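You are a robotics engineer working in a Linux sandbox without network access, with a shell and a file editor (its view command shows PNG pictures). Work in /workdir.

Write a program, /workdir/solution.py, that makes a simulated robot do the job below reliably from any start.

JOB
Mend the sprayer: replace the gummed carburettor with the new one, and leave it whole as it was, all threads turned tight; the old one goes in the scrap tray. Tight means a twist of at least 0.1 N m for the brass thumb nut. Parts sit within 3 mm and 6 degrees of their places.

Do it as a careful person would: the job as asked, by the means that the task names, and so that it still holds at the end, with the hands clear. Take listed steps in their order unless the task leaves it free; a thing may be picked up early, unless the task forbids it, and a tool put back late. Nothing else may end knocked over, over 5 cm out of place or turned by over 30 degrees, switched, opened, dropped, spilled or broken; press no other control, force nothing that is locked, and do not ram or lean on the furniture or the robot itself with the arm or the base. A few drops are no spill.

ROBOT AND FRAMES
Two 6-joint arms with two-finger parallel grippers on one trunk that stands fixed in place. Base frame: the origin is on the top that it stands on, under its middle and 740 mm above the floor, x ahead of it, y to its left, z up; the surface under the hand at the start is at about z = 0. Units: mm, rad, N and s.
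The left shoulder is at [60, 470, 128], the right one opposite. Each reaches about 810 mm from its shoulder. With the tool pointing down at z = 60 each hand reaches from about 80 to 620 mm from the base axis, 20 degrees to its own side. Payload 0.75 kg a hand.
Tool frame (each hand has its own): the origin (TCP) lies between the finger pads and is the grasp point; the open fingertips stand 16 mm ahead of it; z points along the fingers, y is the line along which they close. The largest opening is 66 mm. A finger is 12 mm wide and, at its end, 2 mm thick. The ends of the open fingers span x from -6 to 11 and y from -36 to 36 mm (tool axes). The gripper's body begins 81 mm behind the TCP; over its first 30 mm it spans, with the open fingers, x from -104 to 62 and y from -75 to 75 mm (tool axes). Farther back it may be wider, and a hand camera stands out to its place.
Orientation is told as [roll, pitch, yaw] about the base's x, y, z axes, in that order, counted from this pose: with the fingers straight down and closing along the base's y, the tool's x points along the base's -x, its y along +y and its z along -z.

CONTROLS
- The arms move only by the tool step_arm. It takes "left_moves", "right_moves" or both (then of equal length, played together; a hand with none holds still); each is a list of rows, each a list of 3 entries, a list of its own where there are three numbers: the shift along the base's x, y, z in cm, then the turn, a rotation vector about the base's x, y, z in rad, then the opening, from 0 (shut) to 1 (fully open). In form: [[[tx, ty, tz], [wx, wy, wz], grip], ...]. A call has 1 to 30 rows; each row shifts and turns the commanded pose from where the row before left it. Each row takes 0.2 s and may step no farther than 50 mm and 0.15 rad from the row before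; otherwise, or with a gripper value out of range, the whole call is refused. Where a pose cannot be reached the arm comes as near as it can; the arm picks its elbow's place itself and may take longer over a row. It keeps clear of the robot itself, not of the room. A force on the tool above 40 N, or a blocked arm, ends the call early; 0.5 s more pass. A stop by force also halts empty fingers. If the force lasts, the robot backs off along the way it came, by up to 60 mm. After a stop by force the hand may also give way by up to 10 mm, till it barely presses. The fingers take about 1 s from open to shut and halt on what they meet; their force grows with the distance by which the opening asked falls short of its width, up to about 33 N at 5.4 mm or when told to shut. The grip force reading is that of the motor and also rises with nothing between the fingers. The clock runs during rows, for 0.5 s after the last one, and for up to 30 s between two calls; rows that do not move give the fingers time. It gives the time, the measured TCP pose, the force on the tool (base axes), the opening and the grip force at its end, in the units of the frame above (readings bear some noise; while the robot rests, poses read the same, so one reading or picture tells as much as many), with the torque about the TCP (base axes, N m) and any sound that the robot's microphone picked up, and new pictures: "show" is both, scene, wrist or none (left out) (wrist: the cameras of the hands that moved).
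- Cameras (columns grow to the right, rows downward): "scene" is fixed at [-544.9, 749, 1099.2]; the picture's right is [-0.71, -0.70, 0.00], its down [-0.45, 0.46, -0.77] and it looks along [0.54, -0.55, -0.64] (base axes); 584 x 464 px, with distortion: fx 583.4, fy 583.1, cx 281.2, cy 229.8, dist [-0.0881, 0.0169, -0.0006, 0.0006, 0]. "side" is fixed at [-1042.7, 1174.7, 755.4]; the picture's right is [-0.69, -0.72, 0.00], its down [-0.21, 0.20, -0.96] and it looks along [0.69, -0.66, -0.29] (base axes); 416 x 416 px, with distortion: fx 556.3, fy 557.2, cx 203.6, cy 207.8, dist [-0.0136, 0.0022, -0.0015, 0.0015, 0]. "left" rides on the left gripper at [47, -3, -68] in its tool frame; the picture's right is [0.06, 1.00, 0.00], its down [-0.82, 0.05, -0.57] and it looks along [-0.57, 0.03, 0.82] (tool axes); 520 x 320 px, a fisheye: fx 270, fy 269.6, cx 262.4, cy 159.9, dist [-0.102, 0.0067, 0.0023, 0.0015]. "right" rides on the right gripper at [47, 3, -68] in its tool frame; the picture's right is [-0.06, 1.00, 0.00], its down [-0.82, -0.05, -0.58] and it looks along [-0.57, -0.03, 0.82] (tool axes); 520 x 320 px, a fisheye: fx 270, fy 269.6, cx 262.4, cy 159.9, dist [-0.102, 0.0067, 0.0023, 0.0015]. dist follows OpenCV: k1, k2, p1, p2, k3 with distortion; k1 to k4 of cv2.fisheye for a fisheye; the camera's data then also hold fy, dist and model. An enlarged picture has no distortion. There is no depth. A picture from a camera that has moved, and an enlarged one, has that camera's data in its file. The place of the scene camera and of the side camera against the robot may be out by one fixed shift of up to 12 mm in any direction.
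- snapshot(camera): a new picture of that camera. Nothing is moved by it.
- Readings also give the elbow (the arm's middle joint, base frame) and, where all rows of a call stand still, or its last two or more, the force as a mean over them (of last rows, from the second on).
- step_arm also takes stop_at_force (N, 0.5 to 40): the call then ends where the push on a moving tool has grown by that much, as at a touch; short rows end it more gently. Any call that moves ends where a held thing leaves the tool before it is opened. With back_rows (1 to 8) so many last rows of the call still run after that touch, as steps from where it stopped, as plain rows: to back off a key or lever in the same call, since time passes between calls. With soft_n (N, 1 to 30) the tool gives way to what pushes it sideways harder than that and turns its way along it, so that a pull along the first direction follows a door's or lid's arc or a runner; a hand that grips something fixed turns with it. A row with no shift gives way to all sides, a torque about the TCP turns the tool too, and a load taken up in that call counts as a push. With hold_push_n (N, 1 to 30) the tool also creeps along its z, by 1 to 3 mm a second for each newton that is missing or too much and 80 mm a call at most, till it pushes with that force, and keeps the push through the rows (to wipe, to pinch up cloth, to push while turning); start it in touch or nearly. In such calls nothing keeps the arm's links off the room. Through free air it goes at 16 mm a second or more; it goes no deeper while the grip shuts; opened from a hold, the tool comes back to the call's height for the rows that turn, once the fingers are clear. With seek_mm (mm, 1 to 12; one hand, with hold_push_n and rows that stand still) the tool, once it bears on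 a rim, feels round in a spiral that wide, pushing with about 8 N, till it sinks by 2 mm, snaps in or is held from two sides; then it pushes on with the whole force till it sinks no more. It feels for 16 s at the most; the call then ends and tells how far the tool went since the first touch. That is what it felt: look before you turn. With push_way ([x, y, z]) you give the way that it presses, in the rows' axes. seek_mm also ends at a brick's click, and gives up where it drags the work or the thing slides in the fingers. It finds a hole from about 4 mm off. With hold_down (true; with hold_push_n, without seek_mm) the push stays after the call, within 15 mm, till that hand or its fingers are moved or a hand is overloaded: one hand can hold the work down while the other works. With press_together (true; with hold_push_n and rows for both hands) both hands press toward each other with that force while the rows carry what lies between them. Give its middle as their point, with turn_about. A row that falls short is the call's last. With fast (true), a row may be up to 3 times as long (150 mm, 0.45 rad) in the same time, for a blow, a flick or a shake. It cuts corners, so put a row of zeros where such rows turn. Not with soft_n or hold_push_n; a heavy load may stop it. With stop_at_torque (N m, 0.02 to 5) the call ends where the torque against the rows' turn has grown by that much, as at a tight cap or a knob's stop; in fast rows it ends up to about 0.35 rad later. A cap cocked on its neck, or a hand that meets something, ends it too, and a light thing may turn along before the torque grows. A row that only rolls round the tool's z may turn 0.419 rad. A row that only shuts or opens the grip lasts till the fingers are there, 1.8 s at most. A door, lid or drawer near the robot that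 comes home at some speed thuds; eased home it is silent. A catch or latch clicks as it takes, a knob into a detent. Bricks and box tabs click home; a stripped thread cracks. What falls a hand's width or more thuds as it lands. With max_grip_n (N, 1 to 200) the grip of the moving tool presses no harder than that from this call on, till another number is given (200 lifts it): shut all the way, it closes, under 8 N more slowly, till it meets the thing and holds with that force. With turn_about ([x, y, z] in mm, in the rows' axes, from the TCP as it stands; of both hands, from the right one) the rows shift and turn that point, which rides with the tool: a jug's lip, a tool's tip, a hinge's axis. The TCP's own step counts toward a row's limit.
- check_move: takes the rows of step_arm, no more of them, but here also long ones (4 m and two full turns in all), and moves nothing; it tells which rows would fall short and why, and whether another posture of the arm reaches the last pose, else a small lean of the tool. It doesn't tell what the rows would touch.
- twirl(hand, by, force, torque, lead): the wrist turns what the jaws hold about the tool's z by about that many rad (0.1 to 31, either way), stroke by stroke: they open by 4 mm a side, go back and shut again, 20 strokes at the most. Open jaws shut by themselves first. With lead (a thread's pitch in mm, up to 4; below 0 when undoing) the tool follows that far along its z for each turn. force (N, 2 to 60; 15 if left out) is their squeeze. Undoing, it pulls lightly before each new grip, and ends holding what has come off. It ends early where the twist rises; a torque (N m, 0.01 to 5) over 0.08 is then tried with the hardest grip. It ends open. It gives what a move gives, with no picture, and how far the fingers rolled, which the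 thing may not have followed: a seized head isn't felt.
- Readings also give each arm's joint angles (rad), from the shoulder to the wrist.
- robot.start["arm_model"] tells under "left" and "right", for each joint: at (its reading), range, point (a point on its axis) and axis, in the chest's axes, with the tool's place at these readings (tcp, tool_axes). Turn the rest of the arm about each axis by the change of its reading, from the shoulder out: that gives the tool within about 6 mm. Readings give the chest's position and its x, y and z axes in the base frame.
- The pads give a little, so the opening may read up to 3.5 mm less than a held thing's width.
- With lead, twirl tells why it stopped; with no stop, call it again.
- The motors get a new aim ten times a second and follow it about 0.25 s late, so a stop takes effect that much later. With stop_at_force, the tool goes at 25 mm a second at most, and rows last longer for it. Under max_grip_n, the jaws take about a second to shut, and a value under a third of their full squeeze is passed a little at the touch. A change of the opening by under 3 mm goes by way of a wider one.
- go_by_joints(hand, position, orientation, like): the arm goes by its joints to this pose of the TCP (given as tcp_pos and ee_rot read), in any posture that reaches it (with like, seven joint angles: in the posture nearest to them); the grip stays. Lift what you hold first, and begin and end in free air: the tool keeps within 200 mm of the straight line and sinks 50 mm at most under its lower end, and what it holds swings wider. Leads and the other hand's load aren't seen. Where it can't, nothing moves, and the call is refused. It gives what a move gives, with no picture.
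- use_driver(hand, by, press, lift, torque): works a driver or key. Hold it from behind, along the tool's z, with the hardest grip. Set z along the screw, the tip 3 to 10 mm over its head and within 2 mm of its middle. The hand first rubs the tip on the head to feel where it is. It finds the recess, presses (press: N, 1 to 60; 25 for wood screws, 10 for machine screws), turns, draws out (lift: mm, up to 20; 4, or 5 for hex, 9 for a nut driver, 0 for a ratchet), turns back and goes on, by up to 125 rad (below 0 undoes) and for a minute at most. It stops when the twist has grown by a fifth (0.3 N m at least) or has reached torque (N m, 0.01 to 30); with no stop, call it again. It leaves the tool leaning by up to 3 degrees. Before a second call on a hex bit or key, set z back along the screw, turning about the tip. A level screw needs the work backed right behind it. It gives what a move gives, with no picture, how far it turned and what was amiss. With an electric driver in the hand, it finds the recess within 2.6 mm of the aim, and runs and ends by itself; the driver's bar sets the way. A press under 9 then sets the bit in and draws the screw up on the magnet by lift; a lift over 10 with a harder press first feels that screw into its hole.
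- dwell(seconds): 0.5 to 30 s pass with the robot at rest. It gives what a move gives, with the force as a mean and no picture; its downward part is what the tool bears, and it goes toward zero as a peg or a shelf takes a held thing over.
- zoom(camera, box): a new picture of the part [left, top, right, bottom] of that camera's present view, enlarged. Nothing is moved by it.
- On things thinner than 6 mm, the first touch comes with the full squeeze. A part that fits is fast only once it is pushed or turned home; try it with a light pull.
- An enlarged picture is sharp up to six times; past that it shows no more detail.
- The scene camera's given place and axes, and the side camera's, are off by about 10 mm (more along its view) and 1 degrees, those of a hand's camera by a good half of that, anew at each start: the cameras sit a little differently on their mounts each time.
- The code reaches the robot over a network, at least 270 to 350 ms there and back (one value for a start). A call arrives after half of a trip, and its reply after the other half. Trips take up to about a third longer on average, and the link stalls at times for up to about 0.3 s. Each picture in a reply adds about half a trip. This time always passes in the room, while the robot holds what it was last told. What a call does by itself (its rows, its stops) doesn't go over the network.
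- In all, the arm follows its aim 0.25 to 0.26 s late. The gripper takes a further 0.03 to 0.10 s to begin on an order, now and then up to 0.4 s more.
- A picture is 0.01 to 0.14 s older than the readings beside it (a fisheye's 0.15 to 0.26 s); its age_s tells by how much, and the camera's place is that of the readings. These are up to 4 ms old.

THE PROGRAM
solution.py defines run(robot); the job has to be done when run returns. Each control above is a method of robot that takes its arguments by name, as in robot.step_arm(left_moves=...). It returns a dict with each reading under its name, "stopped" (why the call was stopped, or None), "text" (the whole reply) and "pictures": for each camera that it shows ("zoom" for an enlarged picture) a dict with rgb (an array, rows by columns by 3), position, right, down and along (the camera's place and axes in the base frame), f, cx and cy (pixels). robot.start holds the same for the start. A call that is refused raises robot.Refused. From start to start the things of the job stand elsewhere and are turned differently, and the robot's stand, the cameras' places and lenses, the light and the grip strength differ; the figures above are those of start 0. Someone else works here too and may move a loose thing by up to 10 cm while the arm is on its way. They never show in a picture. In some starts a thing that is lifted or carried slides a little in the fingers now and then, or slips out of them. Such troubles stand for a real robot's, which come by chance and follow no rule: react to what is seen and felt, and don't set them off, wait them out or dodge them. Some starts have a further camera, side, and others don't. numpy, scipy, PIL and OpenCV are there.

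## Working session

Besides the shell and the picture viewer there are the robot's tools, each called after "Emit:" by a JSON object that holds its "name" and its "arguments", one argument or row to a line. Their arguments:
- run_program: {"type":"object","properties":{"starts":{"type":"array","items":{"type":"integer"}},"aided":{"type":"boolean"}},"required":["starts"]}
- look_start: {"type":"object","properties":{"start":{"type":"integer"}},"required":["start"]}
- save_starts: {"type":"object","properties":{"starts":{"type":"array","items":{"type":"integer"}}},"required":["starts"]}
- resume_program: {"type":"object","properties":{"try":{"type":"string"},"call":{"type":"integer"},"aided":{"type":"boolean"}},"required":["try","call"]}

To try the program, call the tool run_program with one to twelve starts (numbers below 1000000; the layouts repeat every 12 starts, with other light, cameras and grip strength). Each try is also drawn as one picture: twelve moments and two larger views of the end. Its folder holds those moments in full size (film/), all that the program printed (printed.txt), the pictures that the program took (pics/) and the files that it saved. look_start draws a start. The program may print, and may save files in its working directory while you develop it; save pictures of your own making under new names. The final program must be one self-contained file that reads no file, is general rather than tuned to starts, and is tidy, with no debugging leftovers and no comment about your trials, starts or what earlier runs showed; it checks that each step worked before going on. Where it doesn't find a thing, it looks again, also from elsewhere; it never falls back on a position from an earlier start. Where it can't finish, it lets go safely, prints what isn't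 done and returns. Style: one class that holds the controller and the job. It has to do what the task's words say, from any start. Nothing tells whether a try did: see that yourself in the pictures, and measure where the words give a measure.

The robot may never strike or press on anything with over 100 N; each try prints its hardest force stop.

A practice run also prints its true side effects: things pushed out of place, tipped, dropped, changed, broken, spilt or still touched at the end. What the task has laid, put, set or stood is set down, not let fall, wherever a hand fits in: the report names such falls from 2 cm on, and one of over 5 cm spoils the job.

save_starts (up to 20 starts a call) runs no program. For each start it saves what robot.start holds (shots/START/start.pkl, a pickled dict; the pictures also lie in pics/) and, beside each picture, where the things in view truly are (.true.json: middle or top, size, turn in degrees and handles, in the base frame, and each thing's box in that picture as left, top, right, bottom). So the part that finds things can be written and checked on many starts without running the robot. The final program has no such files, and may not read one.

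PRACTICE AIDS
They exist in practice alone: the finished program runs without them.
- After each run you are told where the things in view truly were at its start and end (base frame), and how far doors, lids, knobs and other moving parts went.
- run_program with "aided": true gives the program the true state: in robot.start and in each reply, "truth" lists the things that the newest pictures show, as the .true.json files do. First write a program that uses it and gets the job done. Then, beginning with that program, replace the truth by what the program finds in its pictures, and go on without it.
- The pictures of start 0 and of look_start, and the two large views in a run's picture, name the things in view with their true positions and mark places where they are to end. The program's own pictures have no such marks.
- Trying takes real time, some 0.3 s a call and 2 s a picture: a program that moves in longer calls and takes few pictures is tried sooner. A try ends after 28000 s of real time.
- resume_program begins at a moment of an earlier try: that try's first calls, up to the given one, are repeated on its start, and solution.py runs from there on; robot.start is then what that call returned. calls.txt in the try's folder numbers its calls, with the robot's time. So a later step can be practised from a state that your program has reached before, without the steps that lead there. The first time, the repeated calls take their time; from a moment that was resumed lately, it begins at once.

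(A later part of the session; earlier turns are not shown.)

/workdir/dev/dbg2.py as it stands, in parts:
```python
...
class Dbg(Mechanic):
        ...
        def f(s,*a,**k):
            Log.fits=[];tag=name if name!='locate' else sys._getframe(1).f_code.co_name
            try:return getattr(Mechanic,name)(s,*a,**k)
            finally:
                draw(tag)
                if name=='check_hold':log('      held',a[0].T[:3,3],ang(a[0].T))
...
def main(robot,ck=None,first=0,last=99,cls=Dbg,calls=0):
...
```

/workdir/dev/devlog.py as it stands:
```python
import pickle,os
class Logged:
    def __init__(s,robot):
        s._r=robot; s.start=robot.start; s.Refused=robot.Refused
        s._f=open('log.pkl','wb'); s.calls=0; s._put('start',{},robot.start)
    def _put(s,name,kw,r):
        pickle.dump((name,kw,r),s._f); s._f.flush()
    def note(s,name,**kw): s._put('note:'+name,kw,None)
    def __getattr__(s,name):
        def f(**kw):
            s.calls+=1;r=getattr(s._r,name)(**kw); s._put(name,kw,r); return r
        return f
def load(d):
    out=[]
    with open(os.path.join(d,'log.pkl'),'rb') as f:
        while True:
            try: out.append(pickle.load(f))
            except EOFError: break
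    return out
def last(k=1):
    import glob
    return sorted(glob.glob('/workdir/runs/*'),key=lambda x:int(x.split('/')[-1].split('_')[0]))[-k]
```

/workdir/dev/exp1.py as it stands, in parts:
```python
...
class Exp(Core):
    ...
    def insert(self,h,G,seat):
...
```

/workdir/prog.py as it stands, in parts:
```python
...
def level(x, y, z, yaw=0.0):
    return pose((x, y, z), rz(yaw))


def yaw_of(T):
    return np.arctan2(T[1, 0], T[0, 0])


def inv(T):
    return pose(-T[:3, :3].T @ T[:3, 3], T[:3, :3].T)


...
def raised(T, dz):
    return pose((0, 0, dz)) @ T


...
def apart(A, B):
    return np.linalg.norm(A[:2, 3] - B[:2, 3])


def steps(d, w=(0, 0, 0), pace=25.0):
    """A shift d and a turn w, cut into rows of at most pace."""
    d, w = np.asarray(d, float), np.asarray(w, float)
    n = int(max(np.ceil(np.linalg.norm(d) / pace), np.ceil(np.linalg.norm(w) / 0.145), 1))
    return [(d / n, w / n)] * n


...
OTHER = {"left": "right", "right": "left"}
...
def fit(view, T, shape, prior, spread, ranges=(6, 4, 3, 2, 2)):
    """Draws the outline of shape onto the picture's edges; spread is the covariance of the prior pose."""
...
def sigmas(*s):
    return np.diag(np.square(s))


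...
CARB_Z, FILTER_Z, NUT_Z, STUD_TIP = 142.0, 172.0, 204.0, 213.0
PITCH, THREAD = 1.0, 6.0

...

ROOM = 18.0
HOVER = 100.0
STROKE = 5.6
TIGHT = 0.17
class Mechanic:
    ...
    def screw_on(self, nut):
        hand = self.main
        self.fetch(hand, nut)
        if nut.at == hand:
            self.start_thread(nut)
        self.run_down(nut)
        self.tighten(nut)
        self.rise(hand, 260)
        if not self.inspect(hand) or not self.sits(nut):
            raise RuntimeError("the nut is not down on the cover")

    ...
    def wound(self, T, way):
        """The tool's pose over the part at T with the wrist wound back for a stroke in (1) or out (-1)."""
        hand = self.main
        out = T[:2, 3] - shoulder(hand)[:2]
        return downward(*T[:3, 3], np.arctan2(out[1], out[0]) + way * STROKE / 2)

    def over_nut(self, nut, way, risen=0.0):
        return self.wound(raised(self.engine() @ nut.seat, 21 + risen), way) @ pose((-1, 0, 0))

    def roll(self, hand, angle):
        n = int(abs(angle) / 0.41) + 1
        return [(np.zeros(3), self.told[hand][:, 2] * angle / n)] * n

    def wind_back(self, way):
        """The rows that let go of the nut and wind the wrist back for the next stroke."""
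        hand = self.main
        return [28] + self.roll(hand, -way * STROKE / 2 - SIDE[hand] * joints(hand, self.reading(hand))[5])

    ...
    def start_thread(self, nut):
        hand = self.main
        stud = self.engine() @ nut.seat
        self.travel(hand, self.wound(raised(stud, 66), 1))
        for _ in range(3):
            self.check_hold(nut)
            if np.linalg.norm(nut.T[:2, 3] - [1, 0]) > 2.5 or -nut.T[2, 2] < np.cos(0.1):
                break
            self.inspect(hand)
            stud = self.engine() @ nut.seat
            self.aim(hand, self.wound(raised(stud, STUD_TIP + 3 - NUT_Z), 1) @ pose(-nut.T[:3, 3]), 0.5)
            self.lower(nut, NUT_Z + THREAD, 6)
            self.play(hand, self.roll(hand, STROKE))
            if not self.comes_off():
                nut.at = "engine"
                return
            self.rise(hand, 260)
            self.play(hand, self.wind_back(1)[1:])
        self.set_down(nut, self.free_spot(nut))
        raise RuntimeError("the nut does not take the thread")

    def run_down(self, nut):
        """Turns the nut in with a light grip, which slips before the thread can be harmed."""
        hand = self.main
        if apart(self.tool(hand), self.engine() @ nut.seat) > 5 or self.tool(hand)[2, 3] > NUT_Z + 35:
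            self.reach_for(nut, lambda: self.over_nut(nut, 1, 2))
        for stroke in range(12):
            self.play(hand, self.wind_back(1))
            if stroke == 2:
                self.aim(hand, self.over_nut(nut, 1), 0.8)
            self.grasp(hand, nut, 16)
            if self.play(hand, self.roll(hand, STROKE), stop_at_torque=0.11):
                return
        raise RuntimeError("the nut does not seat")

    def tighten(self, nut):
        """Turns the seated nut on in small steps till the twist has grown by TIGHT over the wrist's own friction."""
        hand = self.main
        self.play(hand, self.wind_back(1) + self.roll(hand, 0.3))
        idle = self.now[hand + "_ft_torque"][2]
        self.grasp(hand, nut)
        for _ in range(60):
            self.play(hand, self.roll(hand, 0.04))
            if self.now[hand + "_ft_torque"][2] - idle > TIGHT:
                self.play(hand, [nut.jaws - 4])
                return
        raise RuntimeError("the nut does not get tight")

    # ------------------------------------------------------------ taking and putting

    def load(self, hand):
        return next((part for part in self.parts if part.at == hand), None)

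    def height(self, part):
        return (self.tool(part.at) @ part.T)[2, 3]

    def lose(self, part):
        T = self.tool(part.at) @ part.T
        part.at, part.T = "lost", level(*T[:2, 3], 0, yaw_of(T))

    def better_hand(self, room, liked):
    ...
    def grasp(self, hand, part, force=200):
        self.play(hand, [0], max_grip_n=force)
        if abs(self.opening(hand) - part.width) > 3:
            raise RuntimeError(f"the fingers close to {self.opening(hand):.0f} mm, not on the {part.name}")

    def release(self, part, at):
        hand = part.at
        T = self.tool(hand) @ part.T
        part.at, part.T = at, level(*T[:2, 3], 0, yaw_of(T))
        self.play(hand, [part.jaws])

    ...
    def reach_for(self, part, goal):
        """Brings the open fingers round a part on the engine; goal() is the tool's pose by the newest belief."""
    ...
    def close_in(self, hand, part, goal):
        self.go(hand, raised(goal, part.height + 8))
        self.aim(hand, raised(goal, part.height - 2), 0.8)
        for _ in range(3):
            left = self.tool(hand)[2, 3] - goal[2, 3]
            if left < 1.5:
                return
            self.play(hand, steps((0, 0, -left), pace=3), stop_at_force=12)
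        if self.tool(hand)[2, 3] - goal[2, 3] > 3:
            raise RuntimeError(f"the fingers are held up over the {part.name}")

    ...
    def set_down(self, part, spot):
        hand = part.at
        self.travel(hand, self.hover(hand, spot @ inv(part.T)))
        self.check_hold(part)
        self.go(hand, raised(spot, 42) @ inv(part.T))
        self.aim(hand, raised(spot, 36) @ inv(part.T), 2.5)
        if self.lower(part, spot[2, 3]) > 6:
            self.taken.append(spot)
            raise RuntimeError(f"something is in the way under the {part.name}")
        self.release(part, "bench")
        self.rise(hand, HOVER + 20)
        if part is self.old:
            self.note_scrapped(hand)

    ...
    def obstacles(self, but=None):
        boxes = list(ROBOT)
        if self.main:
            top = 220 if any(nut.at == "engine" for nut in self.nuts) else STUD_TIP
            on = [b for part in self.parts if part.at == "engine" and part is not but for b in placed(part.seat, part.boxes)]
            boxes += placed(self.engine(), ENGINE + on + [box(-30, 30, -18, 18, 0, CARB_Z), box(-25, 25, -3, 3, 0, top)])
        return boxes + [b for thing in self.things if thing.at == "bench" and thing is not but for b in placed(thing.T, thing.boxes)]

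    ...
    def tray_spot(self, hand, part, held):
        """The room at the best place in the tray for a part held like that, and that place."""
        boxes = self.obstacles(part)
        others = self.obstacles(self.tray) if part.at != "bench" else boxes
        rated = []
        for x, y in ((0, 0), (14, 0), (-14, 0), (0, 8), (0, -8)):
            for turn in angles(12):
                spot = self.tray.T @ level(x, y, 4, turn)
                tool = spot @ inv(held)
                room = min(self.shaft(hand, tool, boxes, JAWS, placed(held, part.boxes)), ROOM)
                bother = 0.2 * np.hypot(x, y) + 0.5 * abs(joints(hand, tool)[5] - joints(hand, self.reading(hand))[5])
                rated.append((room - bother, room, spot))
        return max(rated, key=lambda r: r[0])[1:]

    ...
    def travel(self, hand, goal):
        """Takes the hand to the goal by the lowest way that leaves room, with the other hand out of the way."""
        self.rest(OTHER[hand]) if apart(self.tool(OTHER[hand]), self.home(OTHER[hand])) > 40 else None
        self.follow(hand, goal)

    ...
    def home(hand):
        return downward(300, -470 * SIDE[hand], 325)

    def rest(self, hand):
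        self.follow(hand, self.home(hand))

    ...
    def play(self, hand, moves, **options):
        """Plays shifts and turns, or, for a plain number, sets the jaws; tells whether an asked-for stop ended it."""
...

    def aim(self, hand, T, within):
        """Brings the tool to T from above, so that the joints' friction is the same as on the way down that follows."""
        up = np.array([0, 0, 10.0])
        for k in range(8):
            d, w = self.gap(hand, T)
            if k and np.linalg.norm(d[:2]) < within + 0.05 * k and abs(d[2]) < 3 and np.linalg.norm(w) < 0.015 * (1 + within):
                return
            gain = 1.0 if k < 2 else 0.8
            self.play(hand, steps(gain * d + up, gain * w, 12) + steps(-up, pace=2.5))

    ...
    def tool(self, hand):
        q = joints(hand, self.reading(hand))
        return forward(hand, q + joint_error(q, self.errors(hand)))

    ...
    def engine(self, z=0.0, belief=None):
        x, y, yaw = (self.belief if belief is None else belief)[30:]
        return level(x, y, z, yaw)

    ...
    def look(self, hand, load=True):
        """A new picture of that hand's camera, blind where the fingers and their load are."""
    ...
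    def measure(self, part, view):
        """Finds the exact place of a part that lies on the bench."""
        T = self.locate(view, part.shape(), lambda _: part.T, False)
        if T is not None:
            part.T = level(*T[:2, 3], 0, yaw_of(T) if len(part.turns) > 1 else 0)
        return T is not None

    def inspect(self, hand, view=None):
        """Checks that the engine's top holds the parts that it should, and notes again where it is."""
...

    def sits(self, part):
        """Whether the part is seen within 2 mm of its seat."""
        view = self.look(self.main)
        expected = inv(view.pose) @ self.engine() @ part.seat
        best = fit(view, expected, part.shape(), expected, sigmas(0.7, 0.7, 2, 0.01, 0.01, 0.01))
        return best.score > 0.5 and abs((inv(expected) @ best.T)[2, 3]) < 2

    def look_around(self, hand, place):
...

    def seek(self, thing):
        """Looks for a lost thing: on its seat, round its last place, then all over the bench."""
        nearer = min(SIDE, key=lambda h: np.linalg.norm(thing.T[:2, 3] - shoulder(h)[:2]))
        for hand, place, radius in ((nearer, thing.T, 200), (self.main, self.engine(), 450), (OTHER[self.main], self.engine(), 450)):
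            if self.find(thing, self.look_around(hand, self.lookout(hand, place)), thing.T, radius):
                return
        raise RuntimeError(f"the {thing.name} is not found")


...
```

```bash
cd /workdir; ls runs/020_start19 runs/019_start19; cat runs/020_start19/printed.txt | head -60; grep -n "tighten\|run_down" runs/019_start19/trace.txt | cut -c1-170 | head -70
```

```text
runs/019_start19:
calls.txt
ck0.pkl
ck1.pkl
ck2.pkl
ck3.pkl
ck4.pkl
ck5.pkl
ck6.pkl
ck7.pkl
ck8.pkl
film
film.png
fits
log.pkl
pics
printed.txt
solution.py
trace.txt

runs/020_start19:
calls.txt
film
film.png
log.pkl
pics
printed.txt
solution.py
trace.txt
back [-0.01, -0.01, 0.0, 0.01]
idle 0.01 [0.04, 0.05, 0.05, 0.04] [(-41.0, -18.0), (141.0, -340.0)]
16 13.5 -128.4:0.15 -131.4:0.07 -135.0:0.09 -138.8:0.05 -142.2:0.05 -145.5:0.02 -148.6:0.13 -151.4:0.21 [0.15, 0.11, 0.1, 0.09] [(-42.0, -18.0), (141.0, -340.0)] []
  idle [0.0, 0.03]
22 17.2 -160.3:0.21 -163.9:0.14 -167.3:0.15 -171.1:0.15 -174.5:0.13 -178.1:0.05 178.4:0.08 175.5:0.12 [0.14, 0.13, 0.13, 0.07] [(-43.0, -18.0), (141.0, -340.0)] []
  idle [0.03, 0.06]
28 26.6 166.5:0.30 163.0:0.28 159.4:0.28 156.2:0.24 152.4:0.24 148.9:0.17 144.8:0.11 141.3:0.08 [0.04, 0.05, 0.03, 0.04] [(-47.0, -18.0), (141.0, -340.0)] []
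  idle [0.04, 0.03]
200 33.1 132.3:0.21 129.6:0.30 126.4:0.34 122.7:0.31 118.7:0.18 114.8:0.18 112.3:0.28 108.4:0.15 [0.12, 0.11, 0.1, 0.09] [(-50.0, -18.0), (141.0, -340.0)] []
  idle [-0.01, -0.01]
247:== tighten the first nut calls 221 t=486 real 447
276:246 t=535 r run_down n=15 [139.1 -19.  229.1] [  -0.3    0.8 -118.1] F [ -2.5 -10.9  -5.8] Mz 0.01 o 28.6 g 0.0 
278:248 t=542 r run_down n=14 [141.2 -18.7 228.2] [  0.8   0.4 -78.5] F [ 0.  -5.4  0.4] Mz 0.06 o 18.8 g 15.2 
279:249 t=546 r run_down n=15 [138.9 -19.2 226. ] [  -0.3    0.5 -117.8] F [-0.1 -1.  -1.4] Mz -0.03 o 27.7 g 0.0 
281:251 t=552 r run_down n=14 [141.3 -18.9 225.4] [  0.7   0.3 -78.3] F [ -0.8 -12.6  -4.7] Mz 0.01 o 18.8 g 14.4 
282:252 t=556 r run_down n=15 [139.2 -19.1 227.8] [  -0.3    0.7 -118.6] F [-0.7 -3.  -0.5] Mz 0.01 o 27.6 g 0.0 
285:255 t=564 r run_down n=14 [140.9 -16.9 226.1] [  0.5   0.1 -79.7] F [-1.8 -8.5  0.4] Mz 0.01 o 18.9 g 13.9 
286:256 t=568 r run_down n=15 [141.7 -17.  225.4] [  -0.1    0.3 -118.7] F [ -1.7 -12.1  -6.6] Mz 0.0 o 27.6 g 0.0 
288:258 t=573 r run_down n=14 [141.  -16.7 224.6] [  0.6  -0.2 -78.3] F [-0.9 -8.5 -1.9] Mz -0.01 o 18.9 g 14.9 
289:259 t=578 r run_down n=15 [140.  -17.8 224.6] [   0.1   -0.  -118.3] F [-0.1 -3.4 -1.2] Mz -0.02 o 27.6 g 0.0 
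291:261 t=583 r run_down n=14 [140.9 -17.1 224. ] [  0.7  -0.3 -78.5] F [ -1.7 -11.   -3.8] Mz 0.04 o 18.5 g 14.3 
292:262 t=587 r run_down n=15 [139.9 -17.  227.6] [  -0.1    0.1 -118.6] F [ -1.8 -12.3  -6.6] Mz 0.04 o 27.7 g 0.1 
294:264 t=593 r run_down n=14 [139.3 -16.4 225.7] [ 0.4 -1.  -0.5] F [ 0.4 -1.2 -0.8] Mz -0.08 o 18.4 g 14.7 row 12 (right hand): the torque grew by the amount asked; the
295:265 t=597 r tighten n=13 [142.1 -17.2 227. ] [   2.4   -0.2 -134. ] F [0.  4.6 3.6] Mz -0.02 o 27.5 g 0.1 
297:267 t=599 r tighten n=1 [139.9 -16.4 227.3] [   2.1   -0.2 -135.8] F [-1.3 -0.8  1.2] Mz 0.04 o 18.7 g 32.9 
298:268 t=600 r tighten n=1 [139.6 -16.6 227.3] [   2.2   -0.3 -137.8] F [ -1.1 -11.5  -1.2] Mz 0.08 o 18.5 g 33.0 
299:269 t=601 r tighten n=1 [139.8 -16.4 227.2] [   2.1   -0.1 -140.3] F [ 1.5 12.  11.7] Mz 0.04 o 18.4 g 33.3 
300:270 t=602 r tighten n=1 [139.7 -16.5 227.3] [   2.1   -0.2 -141.8] F [-1.2 -8.8 -0.4] Mz 0.19 o 18.4 g 33.0 
301:271 t=604 r tighten n=1 [139.7 -17.2 227.3] [   2.3   -0.3 -142.7] F [ -1.8 -11.4  -5.3] Mz 0.05 o 36.6 g 0.1 
305:== tighten the second nut calls 274 t=605 real 560
339:304 t=662 r run_down n=15 [140.  -62.4 231.6] [  -0.6    0.6 -119.7] F [1.2 4.9 4. ] Mz -0.01 o 27.9 g 0.1 
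341:306 t=668 r run_down n=14 [141.  -61.8 230.4] [  0.7   2.  -79.3] F [-1.1 -6.8 -0.8] Mz 0.04 o 18.8 g 13.7 
342:307 t=672 r run_down n=15 [139.3 -61.6 231.5] [  -0.6    0.6 -120. ] F [0.6 4.9 4.7] Mz -0.02 o 27.6 g 0.0 
344:309 t=678 r run_down n=14 [141.3 -62.2 230.6] [  0.6   1.7 -80. ] F [-1.2 -3.1  0.3] Mz -0.01 o 19.1 g 14.8 
345:310 t=682 r run_down n=15 [139.9 -61.6 231.9] [  -0.8    0.4 -119.8] F [0.4 2.2 3. ] Mz -0.02 o 28.3 g 0.0 
349:314 t=692 r run_down n=14 [141.1 -61.9 222.4] [  0.6   0.8 -81.4] F [-0.8 -9.8  0.8] Mz 0.04 o 19.2 g 14.8 
350:315 t=696 r run_down n=15 [140.3 -61.7 221.5] [   0.3   -0.2 -119.8] F [1.3 2.  2.7] Mz 0.02 o 28.1 g 0.1 
352:317 t=703 r run_down n=14 [141.2 -62.2 221.1] [  0.7   0.5 -79.8] F [-1.  -8.4 -6.3] Mz 0.04 o 18.6 g 13.7 
353:318 t=707 r run_down n=15 [141.  -60.7 220.9] [  -0.    -0.1 -119.6] F [1.5 6.9 5. ] Mz 0.02 o 27.3 g 0.0 
355:320 t=716 r run_down n=14 [141.2 -61.5 221.1] [  0.8   0.8 -79.7] F [-0.6 -7.6 -0.2] Mz 0.06 o 18.8 g 14.3 
356:321 t=720 r run_down n=15 [141.5 -61.7 221.3] [   0.3   -0.4 -119.3] F [1.4 3.5 3.1] Mz -0.02 o 27.6 g 0.0 
358:323 t=727 r run_down n=14 [141.1 -62.1 221.1] [  0.7   0.6 -79.1] F [ 0.5 -6.2  0. ] Mz 0.13 o 18.6 g 13.7 
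359:324 t=731 r run_down n=15 [141.8 -61.2 222.2] [  -0.    -0.1 -119.6] F [-0.5 -3.2 -1.7] Mz -0.02 o 27.7 g 0.0 
361:326 t=735 r run_down n=14 [138.8 -60.  222.3] [   0.1   -1.  -179.6] F [0.1 1.3 1.8] Mz -0.09 o 18.5 g 15.7 row 4 (right hand): the torque grew by the amount asked; t
362:327 t=737 r tighten n=5 [137.7 -60.4 223.8] [  -1.3   -1.4 -134.7] F [ -2.6 -10.6  -6.1] Mz 0.02 o 27.4 g 0.1 
364:329 t=739 r tighten n=1 [140.3 -60.9 223.9] [  -1.    -1.3 -137.7] F [ 1.  -1.6  2.6] Mz 0.01 o 18.4 g 33.8 
365:330 t=740 r tighten n=1 [140.3 -60.8 223.9] [  -1.    -1.3 -139.5] F [0.1 0.  1.8] Mz 0.08 o 18.5 g 33.3 
366:331 t=741 r tighten n=1 [140.3 -60.8 223.9] [  -0.9   -1.4 -141.2] F [-0.1 -3.7 -0.6] Mz 0.16 o 18.5 g 32.6 
367:332 t=742 r tighten n=1 [140.2 -60.8 223.9] [  -0.9   -1.4 -143.3] F [0.8 0.  2.2] Mz 0.15 o 18.5 g 33.0 
368:333 t=743 r tighten n=1 [140.2 -60.7 223.8] [  -0.7   -1.3 -145.5] F [0.9 2.  5.1] Mz 0.21 o 18.5 g 33.0 
369:334 t=744 r tighten n=1 [140.  -60.5 223.7] [  -0.7   -1.3 -146.5] F [-0.5  0.1  1.1] Mz 0.0 o 36.5 g 0.0 
```

```bash
cd /workdir; cp prog.py dev/prog_v1.py; python3 - <<'EOF'
s=open('prog.py').read()
def rep(a,b,n=1):
    global s
    assert s.count(a)==n,(a,s.count(a))
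    s=s.replace(a,b)
# tighten
i=s.index('    def run_down(self, nut):');j=s.index('    # ------------------------------------------------------------ taking and putting')
s=s[:i]+'''    def run_down(self, nut):
        """Turns the nut in with a light grip, which slips before the thread can be harmed."""
        hand = self.main
        if apart(self.tool(hand), self.engine() @ nut.seat) > 5 or self.tool(hand)[2, 3] > NUT_Z + 35:
            self.reach_for(nut, lambda: self.over_nut(nut, 1, 2))
        for stroke in range(8):
            self.play(hand, self.wind_back(1))
            if stroke == 2:
                self.aim(hand, self.over_nut(nut, 1), 0.8)
            self.grasp(hand, nut, 16)
            if self.play(hand, self.roll(hand, STROKE), stop_at_torque=0.11):
                return

    def tighten(self, nut):
        """Turns the seated nut on in small steps; tells whether the twist gets TIGHT above the wrist's friction."""
        hand = self.main

        def step():
            self.play(hand, self.roll(hand, 0.06))
            return self.now[hand + "_ft_torque"][2]

        self.play(hand, self.wind_back(1))
        self.aim(hand, self.over_nut(nut, 1), 0.8)
        idle = np.mean([step() for _ in range(5)][1:])
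        self.grasp(hand, nut)
        firm = 0
        for _ in range(16):
            firm += step() - idle > TIGHT
            if firm == 3:
                break
        self.play(hand, [nut.jaws - 4])
        return firm == 3

'''+s[j:]
rep('''        self.run_down(nut)
        self.tighten(nut)
''','''        for _ in range(3):
            self.run_down(nut)
            if self.tighten(nut):
                break
        else:
            raise RuntimeError("the nut does not get tight")
''')
# lying
rep('''    def lose(self, part):
        T = self.tool(part.at) @ part.T
        part.at, part.T = "lost", level(*T[:2, 3], 0, yaw_of(T))
''','''    def lose(self, part):
        part.at, part.T = "lost", lying(part, self.tool(part.at) @ part.T)
''')
rep('''        T = self.tool(hand) @ part.T
        part.at, part.T = at, level(*T[:2, 3], 0, yaw_of(T))
''','''        part.at, part.T = at, lying(part, self.tool(hand) @ part.T)
''')
rep('''            part.T = level(*T[:2, 3], 0, yaw_of(T) if len(part.turns) > 1 else 0)
''','''            part.T = lying(part, T)
''')
rep('''ROOM = 18.0
''','''def lying(part, T):
    """The pose of the part on the bench under T."""
    return level(*T[:2, 3], 0, yaw_of(T) if len(part.turns) > 1 else 0)


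ROOM = 18.0
''')
rep('''    def aim(self, hand, T, within):''','''    def aim(self, hand, T, within, height=3):''')
rep('''            if k and np.linalg.norm(d[:2]) < within + 0.05 * k and abs(d[2]) < 3 and np.linalg.norm(w) < 0.015 * (1 + within):
                return
''','''            near = np.linalg.norm(d[:2]) < within + 0.05 * k and abs(d[2]) < height
            if k and near and np.linalg.norm(w) < 0.015 * (1 + within):
                return
''')
rep('''        self.aim(hand, raised(goal, part.height - 2), 0.8)
        for _ in range(3):
            left = self.tool(hand)[2, 3] - goal[2, 3]
            if left < 1.5:
                return
            self.play(hand, steps((0, 0, -left), pace=3), stop_at_force=12)
''','''        self.aim(hand, raised(goal, part.height), 0.8, 4)
        for short in (4, 0, 0, 0):
            left = self.tool(hand)[2, 3] - goal[2, 3]
            if left < 1.5:
                return
            self.play(hand, steps((0, 0, short - left), pace=3), stop_at_force=12)
''')
rep("self.aim(hand, raised(spot, 36) @ inv(part.T), 2.5)","self.aim(hand, raised(spot, 36) @ inv(part.T), 2.5, 6)")
rep('''        others = self.obstacles(self.tray) if part.at != "bench" else boxes
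''','')
rep('''        self.rest(OTHER[hand]) if apart(self.tool(OTHER[hand]), self.home(OTHER[hand])) > 40 else None
''','''        if apart(self.tool(OTHER[hand]), self.home(OTHER[hand])) > 40:
            self.rest(OTHER[hand])
''')
rep("PITCH, THREAD = 1.0, 6.0","THREAD = 6.0")
# seek
rep('''        """Looks for a lost thing: on its seat, round its last place, then all over the bench."""
''','''        """Looks for a lost thing: on its seat, round its last place, then all over the bench."""
        if any(thing is part for part in self.parts) and self.on_studs(thing):
            return
''')
rep('''    def seek(self, thing):
''','''    def on_studs(self, part):
        """Looks whether a part that was lost over the engine has come down on the studs."""
        if apart(part.T, self.engine()) > 60:
            return False
        hand = self.main
        self.travel(hand, self.wound(self.engine(262), 0))
        part.at = "engine"
        if not (self.inspect(hand) and self.sits(part, THREAD + 2 if part.kind == "nut" else 2)):
            part.at = "lost"
        return part.at == "engine"

    def seek(self, thing):
''')
rep('''    def sits(self, part):
        """Whether the part is seen within 2 mm of its seat."""
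        view = self.look(self.main)
        expected = inv(view.pose) @ self.engine() @ part.seat
        best = fit(view, expected, part.shape(), expected, sigmas(0.7, 0.7, 2, 0.01, 0.01, 0.01))
        return best.score > 0.5 and abs((inv(expected) @ best.T)[2, 3]) < 2
''','''    def sits(self, part, within=2):
        """Whether the part is seen that close over its seat."""
        view = self.look(self.main)
        seat = inv(view.pose) @ self.engine() @ part.seat
        spread = sigmas(0.7, 0.7, within, 0.01, 0.01, 0.01)
        best = max((fit(view, seat @ level(0, 0, z), part.shape(), seat, spread) for z in np.arange(0, within, 3)),
                   key=lambda f: f.score)
        return best.score > 0.5 and abs((inv(seat) @ best.T)[2, 3]) < within
''')
open('prog.py','w').write(s)
EOF
cat > solution.py <<'EOF'
import sys
sys.path.insert(0,'/workdir/dev')
import dbg2
def run(robot):dbg2.main(robot)
EOF
cp solution.py dev/wrapper.py; python3 -c "import prog"
```

```text
(no output)
```

Emit:
{"name": "run_program", "arguments": {
  "starts": [96,99]
}}

```text
start 96: the program ran to its end; ended at 404 s after 170 calls; force stops 0; side effects: none; picture: runs/021_start96/film.png
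truly, at the start (base frame, mm): new carburettor middle [179.0, -92.0, 15.0], turned -15.0 degrees; cream filter housing middle [145.0, 60.0, 178.0], turned -90.0 degrees; black filter cover middle [145.0, 60.0, 194.0], turned -90.0 degrees; brass thumb nut middle [145.0, 82.0, 211.0], turned -90.0 degrees; brass thumb nut middle [145.0, 38.0, 211.0], turned -90.0 degrees; gummed carburettor middle [141.0, 60.0, 157.0], turned -90.0 degrees; scrap tray top [37.0, -207.0, 4.0], turned 124.0 degrees; carburettor leaflet middle [435.0, 63.0, 133.0], turned -80.0 degrees; scrap tray middle [37.0, -207.0, 12.0], turned 124.0 degrees
truly, at the end (base frame, mm): new carburettor middle [179.0, -92.0, 15.0], turned -15.0 degrees; cream filter housing middle [261.0, 333.0, 6.0], turned -60.0 degrees; yellow filter foam middle [261.0, 333.0, 15.0], turned -60.0 degrees; black filter cover middle [261.0, 333.0, 22.0], turned -60.0 degrees; brass thumb nut middle [55.0, 180.0, 8.0], turned 77.0 degrees; brass thumb nut middle [186.0, 225.0, 8.0], turned -13.0 degrees; gummed carburettor middle [88.0, -85.0, 15.0], turned 151.0 degrees; scrap tray top [37.0, -207.0, 4.0], turned 124.0 degrees
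Trying to put the gummed carburettor in the scrap tray: stopped in row 12 (right hand): the arm was blocked (upper arm on something outside); the commanded pose is now the measured one
Trying to put the gummed carburettor in the scrap tray: stopped in row 3 (right hand): the arm was blocked (upper arm on something outside); the commanded pose is now the measured one
Trying to put the gummed carburettor in the scrap tray: stopped in row 3 (right hand): the arm was blocked (upper arm on something outside); the commanded pose is now the measured one
Trying to put the gummed carburettor in the scrap tray: stopped in row 3 (right hand): the arm was blocked (upper arm on something outside); the commanded pose is now the measured one
Trying to put the gummed carburettor in the scrap tray: stopped in row 3 (right hand): the arm was blocked (upper arm on something outside); the commanded pose is now the measured one
Trying to put the gummed carburettor in the scrap tray: stopped in row 3 (right hand): the arm was blocked (upper arm on something outside); the commanded pose is now the measured one
Not done: put the gummed carburettor in the scrap tray; fit the new carburettor; refit the air filter; tighten the first nut; tighten the second nut

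start 99: the program ran to its end; ended at 752 s after 480 calls; force stops 0; side effects: none; picture: runs/021_start99/film.png
truly, at the start (base frame, mm): new carburettor middle [257.0, 176.0, 15.0], turned -119.0 degrees; cream filter housing middle [155.0, 40.0, 178.0], turned 90.0 degrees; black filter cover middle [155.0, 40.0, 194.0], turned 90.0 degrees; brass thumb nut middle [155.0, 18.0, 211.0], turned 90.0 degrees; brass thumb nut middle [155.0, 62.0, 211.0], turned 90.0 degrees; gummed carburettor middle [159.0, 40.0, 157.0], turned 90.0 degrees; scrap tray top [235.0, 390.0, 4.0], turned 90.0 degrees; scrap tray middle [235.0, 390.0, 12.0], turned 90.0 degrees
truly, at the end (base frame, mm): new carburettor middle [257.0, 176.0, 15.0], turned -119.0 degrees; cream filter housing middle [289.0, -53.0, 6.0], turned 180.0 degrees; yellow filter foam middle [289.0, -51.0, 15.0], turned 180.0 degrees; black filter cover middle [289.0, -49.0, 22.0], turned 180.0 degrees; brass thumb nut middle [140.0, 220.0, 8.0], turned -163.0 degrees; brass thumb nut middle [21.0, 193.0, 8.0], turned -104.0 degrees; gummed carburettor middle [12.0, 267.0, 15.0], turned 89.0 degrees; scrap tray top [235.0, 390.0, 4.0], turned 90.0 degrees; scrap tray middle [235.0, 390.0, 12.0], turned 90.0 degrees
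Trying to put the gummed carburettor in the scrap tray: the scrap tray is not where it was
Trying to put the gummed carburettor in the scrap tray: the scrap tray is not where it was
Trying to put the gummed carburettor in the scrap tray: the scrap tray is not where it was
Trying to put the gummed carburettor in the scrap tray: the scrap tray is not where it was
Trying to put the gummed carburettor in the scrap tray: the scrap tray is not where it was
Trying to put the gummed carburettor in the scrap tray: the scrap tray is not where it was
Not done: put the gummed carburettor in the scrap tray; fit the new carburettor; refit the air filter; tighten the first nut; tighten the second nut
```

View /workdir/runs/021_start96/film.png

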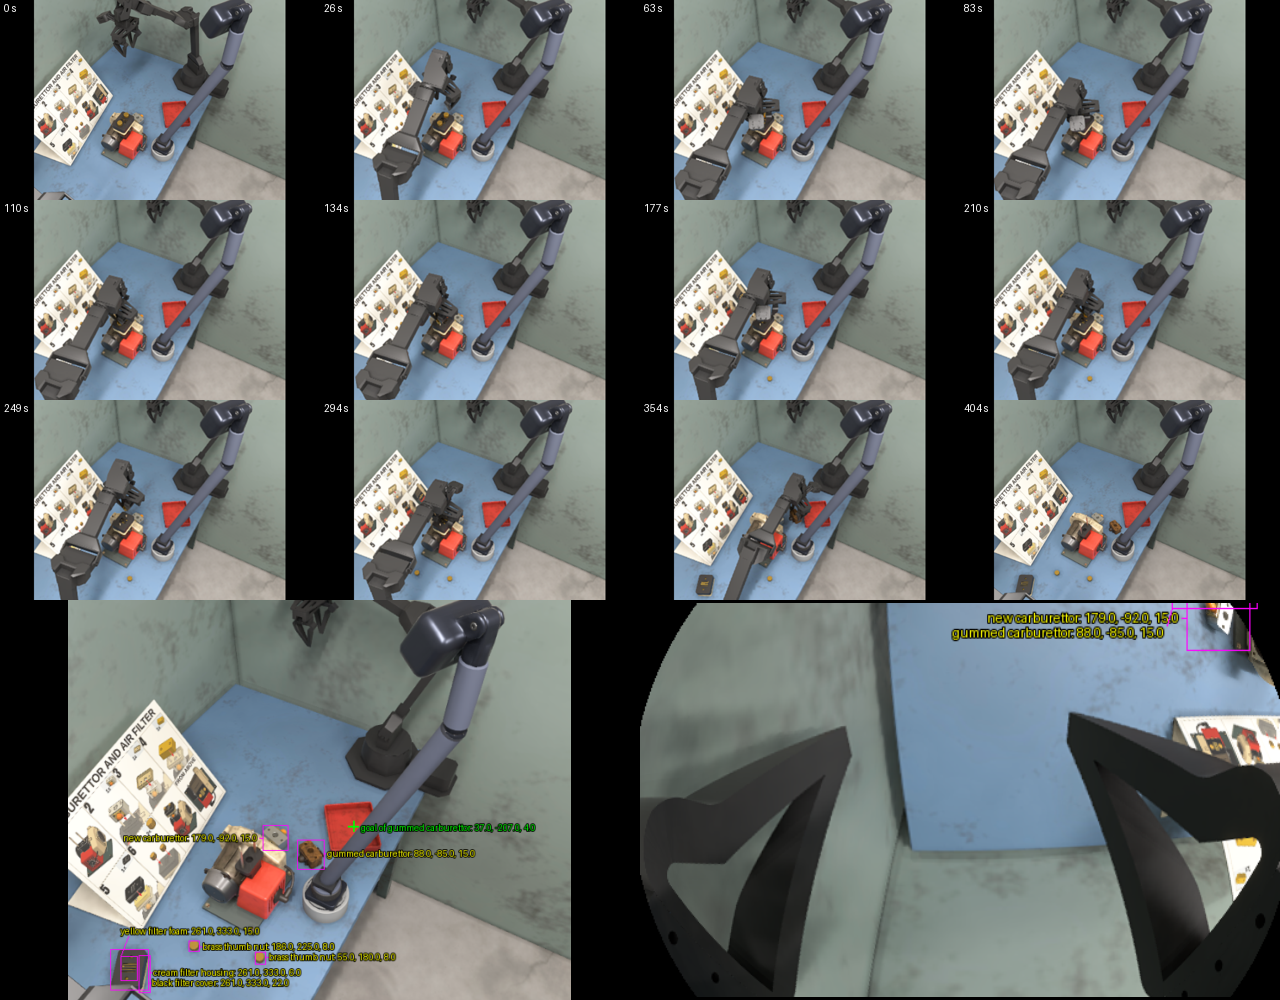

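```bash
cd /workdir; awk '/== put the gummed/{p=1} p' runs/021_start96/trace.txt | cut -c1-200 | head -70
```

```text
== put the gummed carburettor in the scrap tray calls 130 t=316 real 286
131 t=331 l follow n=20 [152.4  60.5 266.6] [ 2.  -1.1 -1.2] F [ 1.6 -4.7  4.4] Mz -0.03 o 66.1 g 0.1 
    fit 19 inspect 0.71 doubt 1.1 [-0.1 -0.6  0.3] [-0.1 -0.1  0. ]
133 t=333 l close_in.go n=4 [150.1  61.3 204.3] [ 0.9 -0.1 -1.1] F [  2.1 -14.1   3.6] Mz 0.02 o 66.1 g 0.0 
134 t=335 l aim n=5 [149.4  62.5 204.3] [-0.1  0.  -1.1] F [  3.8 -14.    3.3] Mz -0.01 o 66.1 g 0.0 
135 t=338 l close_in n=9 [149.2  63.8 179.4] [-0.3 -0.1 -1.4] F [  3.9 -11.9   2.5] Mz 0.02 o 66.1 g 0.1 
136 t=339 l close_in n=2 [149.5  63.5 174.9] [-0.4 -0.1 -1.4] F [  2.3 -10.3   3.5] Mz -0.01 o 66.1 g 0.1 
137 t=340 l grasp n=1 [149.4  63.3 174.4] [-0.6  0.  -1.5] F [ 2.1 -8.6  0.8] Mz -0.03 o 56.3 g 32.7 
138 t=345 l take_off n=17 [148.8  64.6 259. ] [-0.8  0.2 -0.5] F [-3.2 10.  -7.6] Mz 0.02 o 56.3 g 32.9 
139 t=346 l take_off.rise n=1 [148.9  64.3 279.9] [-1.   0.2 -0.3] F [-3.3 12.1 -9.3] Mz -0.01 o 56.3 g 33.0 
    fit 20 check_hold 0.90 doubt 1.0 [-0.4  0.3  0.6] [-0.8 -0.3 -0.1]
      held [ 2.5  0.  31.8] [ 0.8  0.3 89.7]
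141 t=354 l follow n=18 [ 85.6 -89.6 113.8] [  -3.2    1.5 -119.9] F [  2.4 -29.2   1.4] Mz -0.04 o 56.3 g 32.5 
    fit 21 check_hold 0.92 doubt 0.1 [-0.  -0.1  0.1] [-0.2 -0.1 -0.1]
      held [ 2.6  0.1 31.7] [ 1.   0.2 89.8]
143 t=356 l set_down.go n=3 [ 86.  -86.9  74.6] [   0.    -1.  -120.5] F [  2.4 -26.1  -1.5] Mz -0.01 o 56.3 g 32.5 
144 t=358 l aim n=5 [ 86.  -90.3  79.4] [   0.6   -2.  -120.4] F [  1.  -11.7   1.6] Mz -0.03 o 56.3 g 32.8 
145 t=360 l aim n=5 [ 85.5 -89.6  74.1] [   0.5   -1.9 -120.4] F [ 1.3 -1.2  3.2] Mz -0.04 o 56.3 g 32.7 
146 t=362 l aim n=5 [ 85.3 -89.4  69.2] [  -0.2   -1.  -120.3] F [ 0.4 -1.8  4. ] Mz -0.05 o 56.3 g 32.4 
147 t=364 l lower n=8 [ 85.  -88.6  38.7] [  -0.2   -1.  -120.4] F [ 0.5 -3.2  2.7] Mz -0.01 o 56.3 g 32.9 
148 t=366 l lower n=17 [ 84.9 -86.4  37. ] [  -0.6   -0.5 -120.4] F [-1.2 16.8 -3. ] Mz 0.0 o 56.3 g 33.0 row 3 (left hand): the force on the tool changed by as much as w
149 t=368 l lower n=15 [ 85.  -87.5  32.9] [  -0.3   -0.8 -120.5] F [-1.6 11.3 -1.3] Mz -0.02 o 56.3 g 32.8 row 10 (left hand): the force on the tool changed by as much as 
150 t=370 l release n=1 [ 85.  -86.6  33.6] [  -0.6   -0.5 -120.4] F [-0.9 16.  -1.7] Mz 0.0 o 65.9 g 0.1 
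151 t=371 l set_down.rise n=4 [ 85.8 -89.5 122.2] [  -0.4   -0.7 -119.7] F [-0.9 21.3 -4.4] Mz -0.02 o 65.9 g 0.0 
152 t=378 l follow n=28 [297.5 466.9 329.8] [ 0.7 -0.5  0.1] F [-4.8 -0.7 -7.5] Mz 0.07 o 65.9 g 0.1 
153 t=381 r follow n=31 [ 236.5 -353.8  268. ] [ 0.8 -0.9 74.7] F [-3.4 -2.3 -5.8] Mz 0.05 o 66.0 g 0.1 row 12 (right hand): the arm was blocked (upper arm on something the right upper arm leant on so
RECOVER [('gummed carburettor', 'bench'), ('new carburettor', 'bench'), ('air filter', 'bench'), ('thumb nut', 'bench'), ('thumb nut', 'bench'), ('scrap tray', 'bench'), ('leaflet', 'bench')]
154 t=382 l recover n=1 [297.6 467.  330.5] [ 0.7 -0.5  0.1] F [-0.5 -0.6 -0.2] Mz 0.04 o 65.9 g 0.0  stops so far: 1
155 t=383 r recover n=1 [ 236.6 -353.8  268.4] [ 0.7 -0.9 74.7] F [-2.7 -2.4 -4.9] Mz 0.06 o 66.0 g 0.1  stops so far: 1
156 t=385 r follow n=22 [ 236.5 -353.1  263.5] [ 1.  -0.9 78.2] F [-1.5 -1.6 -5.7] Mz 0.01 o 66.0 g 0.0 row 3 (right hand): the arm was blocked (upper arm on something  the right upper arm leant on so
RECOVER [('gummed carburettor', 'bench'), ('new carburettor', 'bench'), ('air filter', 'bench'), ('thumb nut', 'bench'), ('thumb nut', 'bench'), ('scrap tray', 'bench'), ('leaflet', 'bench')]
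157 t=386 l recover n=1 [297.6 467.  330.5] [ 0.5 -0.5  0.1] F [-0.5 -0.3  0.4] Mz 0.04 o 65.9 g 0.0  hardest press of base, trunk or arm so far: 44 N stops so far: 2
158 t=387 r recover n=1 [ 236.9 -353.4  263.7] [ 0.9 -0.9 78.1] F [-1.7  0.4 -2.5] Mz -0.01 o 66.0 g 0.0  hardest press of base, trunk or arm so far: 44 N stops so far: 2
159 t=388 r follow n=21 [ 237.4 -352.5  259.9] [ 0.8 -1.2 82.1] F [-3.5 -1.4 -5. ] Mz 0.02 o 66.0 g 0.0 row 3 (right hand): the arm was blocked (upper arm on something  the right upper arm leant on so
RECOVER [('gummed carburettor', 'bench'), ('new carburettor', 'bench'), ('air filter', 'bench'), ('thumb nut', 'bench'), ('thumb nut', 'bench'), ('scrap tray', 'bench'), ('leaflet', 'bench')]
160 t=390 l recover n=1 [297.6 467.  330.5] [ 0.5 -0.5  0.1] F [ 0.1 -0.3  0.8] Mz 0.03 o 65.9 g 0.1  hardest press of base, trunk or arm so far: 44 N stops so far: 3
161 t=391 r recover n=1 [ 237.9 -352.6  260.4] [ 0.7 -1.2 82. ] F [-2.4 -0.6 -3. ] Mz 0.0 o 66.0 g 0.1  hardest press of base, trunk or arm so far: 44 N stops so far: 3
162 t=392 r follow n=21 [ 237.9 -351.5  255.2] [ 0.7 -1.3 86.4] F [-3.2 -1.3 -6.5] Mz 0.02 o 66.0 g 0.1 row 3 (right hand): the arm was blocked (upper arm on something  the right upper arm leant on so
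RECOVER [('gummed carburettor', 'bench'), ('new carburettor', 'bench'), ('air filter', 'bench'), ('thumb nut', 'bench'), ('thumb nut', 'bench'), ('scrap tray', 'bench'), ('leaflet', 'bench')]
163 t=393 l recover n=1 [297.6 467.  330.4] [ 0.5 -0.5  0.1] F [-0.5  0.3 -0.1] Mz 0.0 o 65.9 g 0.1  the right upper arm leant on something, up to 4 N hardest press of base, trunk or arm so far: 44 N 
164 t=394 r recover n=1 [ 238.1 -351.6  255.7] [ 0.6 -1.3 86.4] F [-2.7 -1.  -3.4] Mz 0.04 o 66.0 g 0.1  hardest press of base, trunk or arm so far: 44 N stops so far: 4
165 t=396 r follow n=20 [ 238.8 -350.   251.5] [ 0.4 -1.5 90.6] F [-3.1 -0.4 -5.2] Mz 0.05 o 66.0 g 0.1 row 3 (right hand): the arm was blocked (upper arm on something  the right upper arm leant on so
RECOVER [('gummed carburettor', 'bench'), ('new carburettor', 'bench'), ('air filter', 'bench'), ('thumb nut', 'bench'), ('thumb nut', 'bench'), ('scrap tray', 'bench'), ('leaflet', 'bench')]
166 t=397 l recover n=1 [297.6 467.  330.4] [ 0.5 -0.5  0.1] F [ 0.2 -0.9 -1.1] Mz -0.02 o 65.9 g 0.0  the right upper arm leant on something, up to 6 N hardest press of base, trunk or arm so far: 50 
167 t=398 r recover n=1 [ 238.9 -350.2  251.8] [ 0.4 -1.5 90.6] F [-1.4  0.1 -4.3] Mz 0.03 o 66.0 g 0.0  hardest press of base, trunk or arm so far: 50 N stops so far: 5
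168 t=400 r follow n=20 [ 239.4 -349.1  246.9] [ 0.2 -1.7 94.1] F [ 0.2 -2.8 -4.7] Mz 0.0 o 66.0 g 0.1 row 3 (right hand): the arm was blocked (upper arm on something  the right upper arm leant on som
== clear the left hand calls 168 t=400 real 346
169 t=401 l follow n=1 [299.  469.4 328.8] [ 0.2 -0.4  0. ] F [ 0.5 -0.4  4.5] Mz 0.04 o 65.9 g 0.1  the right upper arm leant on something, up to 8 N hardest press of base, trunk or arm so far: 50 N 
== clear the right hand calls 169 t=401 real 346
170 t=404 r follow n=13 [ 301.4 -468.4  325.8] [-0.9  0.1  0.6] F [-5.3 -0.2 -7.3] Mz 0.05 o 66.0 g 0.0  hardest press of base, trunk or arm so far: 50 N stops so far: 6
END real 348
```

```bash
cd /workdir; cat dev/devlog.py; python3 - <<'EOF'
import pickle,numpy as np
L=pickle.load(open('runs/021_start96/log.pkl','rb'))
print(type(L),len(L))
for e in L[150:158]:
    print(type(e), [k for k in e][:5] if isinstance(e,dict) else [type(x) for x in e])
    break
EOF
sed -n 150,156p runs/021_start96/calls.txt | cut -c1-400
```

```text
import pickle,os
class Logged:
    def __init__(s,robot):
        s._r=robot; s.start=robot.start; s.Refused=robot.Refused
        s._f=open('log.pkl','wb'); s.calls=0; s._put('start',{},robot.start)
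    def _put(s,name,kw,r):
        pickle.dump((name,kw,r),s._f); s._f.flush()
    def note(s,name,**kw): s._put('note:'+name,kw,None)
    def __getattr__(s,name):
        def f(**kw):
            s.calls+=1;r=getattr(s._r,name)(**kw); s._put(name,kw,r); return r
        return f
def load(d):
    out=[]
    with open(os.path.join(d,'log.pkl'),'rb') as f:
        while True:
            try: out.append(pickle.load(f))
            except EOFError: break
    return out
def last(k=1):
    import glob
    return sorted(glob.glob('/workdir/runs/*'),key=lambda x:int(x.split('/')[-1].split('_')[0]))[-k]
<class 'tuple'> 3
150 369.7 s step_arm
151 371.4 s step_arm
152 378.0 s step_arm
153 381.1 s step_arm
154 382.1 s step_arm
155 383.2 s step_arm
156 384.8 s step_arm
```

View /workdir/start0/pics/000_side.png

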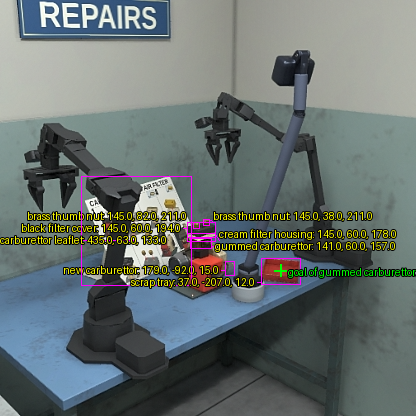

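```bash
cd /workdir; python3 - <<'EOF'
import sys;sys.path.insert(0,'dev')
import devlog,numpy as np
L=devlog.load('runs/021_start96')
for n,k,r in L[152:171]:
    if n=='step_arm':print(r['t'],r['right_elbow'],r['right_tcp_pos'],r['right_joint angles'])
print(L[153][2]['text'][-500:])
print(L[156][2]['text'][-400:])
import json
print(json.load(open('shots/0/pics/000_scene.true.json')) if 0 else '')
EOF
ls shots/0 shots/0/pics; python3 - <<'EOF'
import json,glob
for f in glob.glob('/workdir/shots/0/**/*.true.json',recursive=True):
    print(f); d=json.load(open(f)); print([ (t.get('name'),) for t in (d if isinstance(d,list) else d.get('things',d))])
EOF
```

```text
378.0 [16.4, -470.1, 429.9] [293.0, -477.2, 324.2] [0.009, -0.346, 0.0, 1.6, -0.049, 1.92, -0.012]
381.1 [-13.6, -513.0, 423.5] [234.7, -368.2, 264.0] [0.555, -0.478, 0.0, 1.909, -0.028, 1.759, -0.705]
382.1 [-13.6, -513.0, 423.5] [234.8, -368.2, 264.2] [0.555, -0.478, 0.0, 1.909, -0.03, 1.759, -0.705]
383.2 [-12.5, -513.8, 423.6] [234.8, -368.2, 264.4] [0.555, -0.478, 0.0, 1.909, -0.03, 1.759, -0.705]
384.8 [-12.5, -513.8, 423.6] [234.7, -367.6, 259.5] [0.555, -0.478, 0.0, 1.925, -0.026, 1.747, -0.766]
385.9 [-12.5, -513.8, 423.6] [234.9, -367.9, 259.6] [0.553, -0.478, 0.0, 1.923, -0.026, 1.747, -0.766]
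386.9 [-12.5, -513.8, 423.6] [235.0, -367.9, 259.7] [0.553, -0.478, 0.0, 1.923, -0.026, 1.747, -0.766]
388.5 [-12.5, -513.8, 423.6] [235.5, -367.0, 255.9] [0.555, -0.478, 0.0, 1.937, -0.024, 1.73, -0.833]
389.6 [-12.5, -513.8, 423.6] [235.8, -367.2, 256.4] [0.553, -0.478, 0.0, 1.936, -0.026, 1.731, -0.833]
390.6 [-12.5, -513.8, 423.6] [236.0, -367.1, 256.4] [0.553, -0.478, 0.0, 1.936, -0.026, 1.731, -0.833]
392.2 [-12.5, -513.8, 423.6] [236.0, -366.1, 251.1] [0.557, -0.478, 0.0, 1.953, -0.024, 1.714, -0.909]
393.3 [-12.5, -513.8, 423.6] [236.1, -366.2, 251.4] [0.555, -0.478, 0.0, 1.951, -0.024, 1.714, -0.909]
394.3 [-12.5, -513.8, 423.6] [236.2, -366.2, 251.6] [0.555, -0.478, 0.0, 1.951, -0.024, 1.714, -0.909]
396.0 [-12.5, -513.8, 423.6] [236.9, -364.7, 247.4] [0.559, -0.476, 0.0, 1.963, -0.023, 1.696, -0.981]
397.1 [-12.5, -513.8, 423.6] [236.9, -364.9, 247.6] [0.557, -0.476, 0.0, 1.963, -0.023, 1.698, -0.981]
398.1 [-12.5, -513.8, 423.6] [237.0, -364.9, 247.7] [0.557, -0.476, 0.0, 1.963, -0.023, 1.698, -0.981]
399.8 [-12.5, -513.8, 423.6] [237.5, -363.8, 242.7] [0.559, -0.476, 0.0, 1.979, -0.021, 1.679, -1.04]
400.8 [-12.5, -513.8, 423.6] [237.5, -365.1, 243.5] [0.559, -0.476, 0.0, 1.976, -0.026, 1.684, -1.031]
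404.3 [15.7, -471.8, 431.7] [292.9, -479.6, 322.3] [0.009, -0.337, 0.0, 1.6, -0.063, 1.93, 0.035]
ening: 66.0
right_grip_force: 0.1
right_joint angles: [0.555, -0.478, 0.0, 1.909, -0.028, 1.759, -0.705]
right_elbow: [-13.6, -513.0, 423.5]
right joints allow a turn about the tool's z of: [3.665, -2.269]
the right upper arm leant on something, up to 30 N
chest position: [-0.1, 0.0, 128.2]
chest axes: [[1.0, 0.0, 0.0], [0.0, 1.0, 0.0], [0.0, 0.0, 1.0]]
stops so far: 1
stopped in row 12 (right hand): the arm was blocked (upper arm on something outside); the commanded pose is now the measured one
turn about the tool's z of: [3.665, -2.269]
the right upper arm leant on something, up to 45 N
chest position: [-0.1, 0.0, 128.2]
chest axes: [[1.0, 0.0001, 0.0], [-0.0001, 1.0, -0.0001], [0.0, 0.0001, 1.0]]
hardest press of base, trunk or arm so far: 44 N
stops so far: 2
stopped in row 3 (right hand): the arm was blocked (upper arm on something outside); the commanded pose is now the measured one

shots/0:
pics
start.pkl

shots/0/pics:
000_left.json
000_left.png
000_left.true.json
000_right.json
000_right.png
000_right.true.json
000_scene.json
000_scene.png
000_scene.true.json
000_side.json
000_side.png
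000_side.true.json
/workdir/shots/0/pics/000_side.true.json
[('new carburettor',), ('cream filter housing',), ('black filter cover',), ('brass thumb nut',), ('brass thumb nut',), ('gummed carburettor',), ('scrap tray',), ('carburettor leaflet',), ('scrap tray',)]
/workdir/shots/0/pics/000_scene.true.json
[('new carburettor',), ('cream filter housing',), ('black filter cover',), ('brass thumb nut',), ('brass thumb nut',), ('gummed carburettor',), ('scrap tray',), ('carburettor leaflet',), ('scrap tray',)]
/workdir/shots/0/pics/000_right.true.json
[('new carburettor',), ('cream filter housing',), ('black filter cover',), ('brass thumb nut',), ('brass thumb nut',), ('gummed carburettor',), ('scrap tray',), ('carburettor leaflet',), ('scrap tray',)]
/workdir/shots/0/pics/000_left.true.json
[('new carburettor',), ('cream filter housing',), ('black filter cover',), ('brass thumb nut',), ('brass thumb nut',), ('gummed carburettor',), ('scrap tray',), ('carburettor leaflet',), ('scrap tray',)]
```

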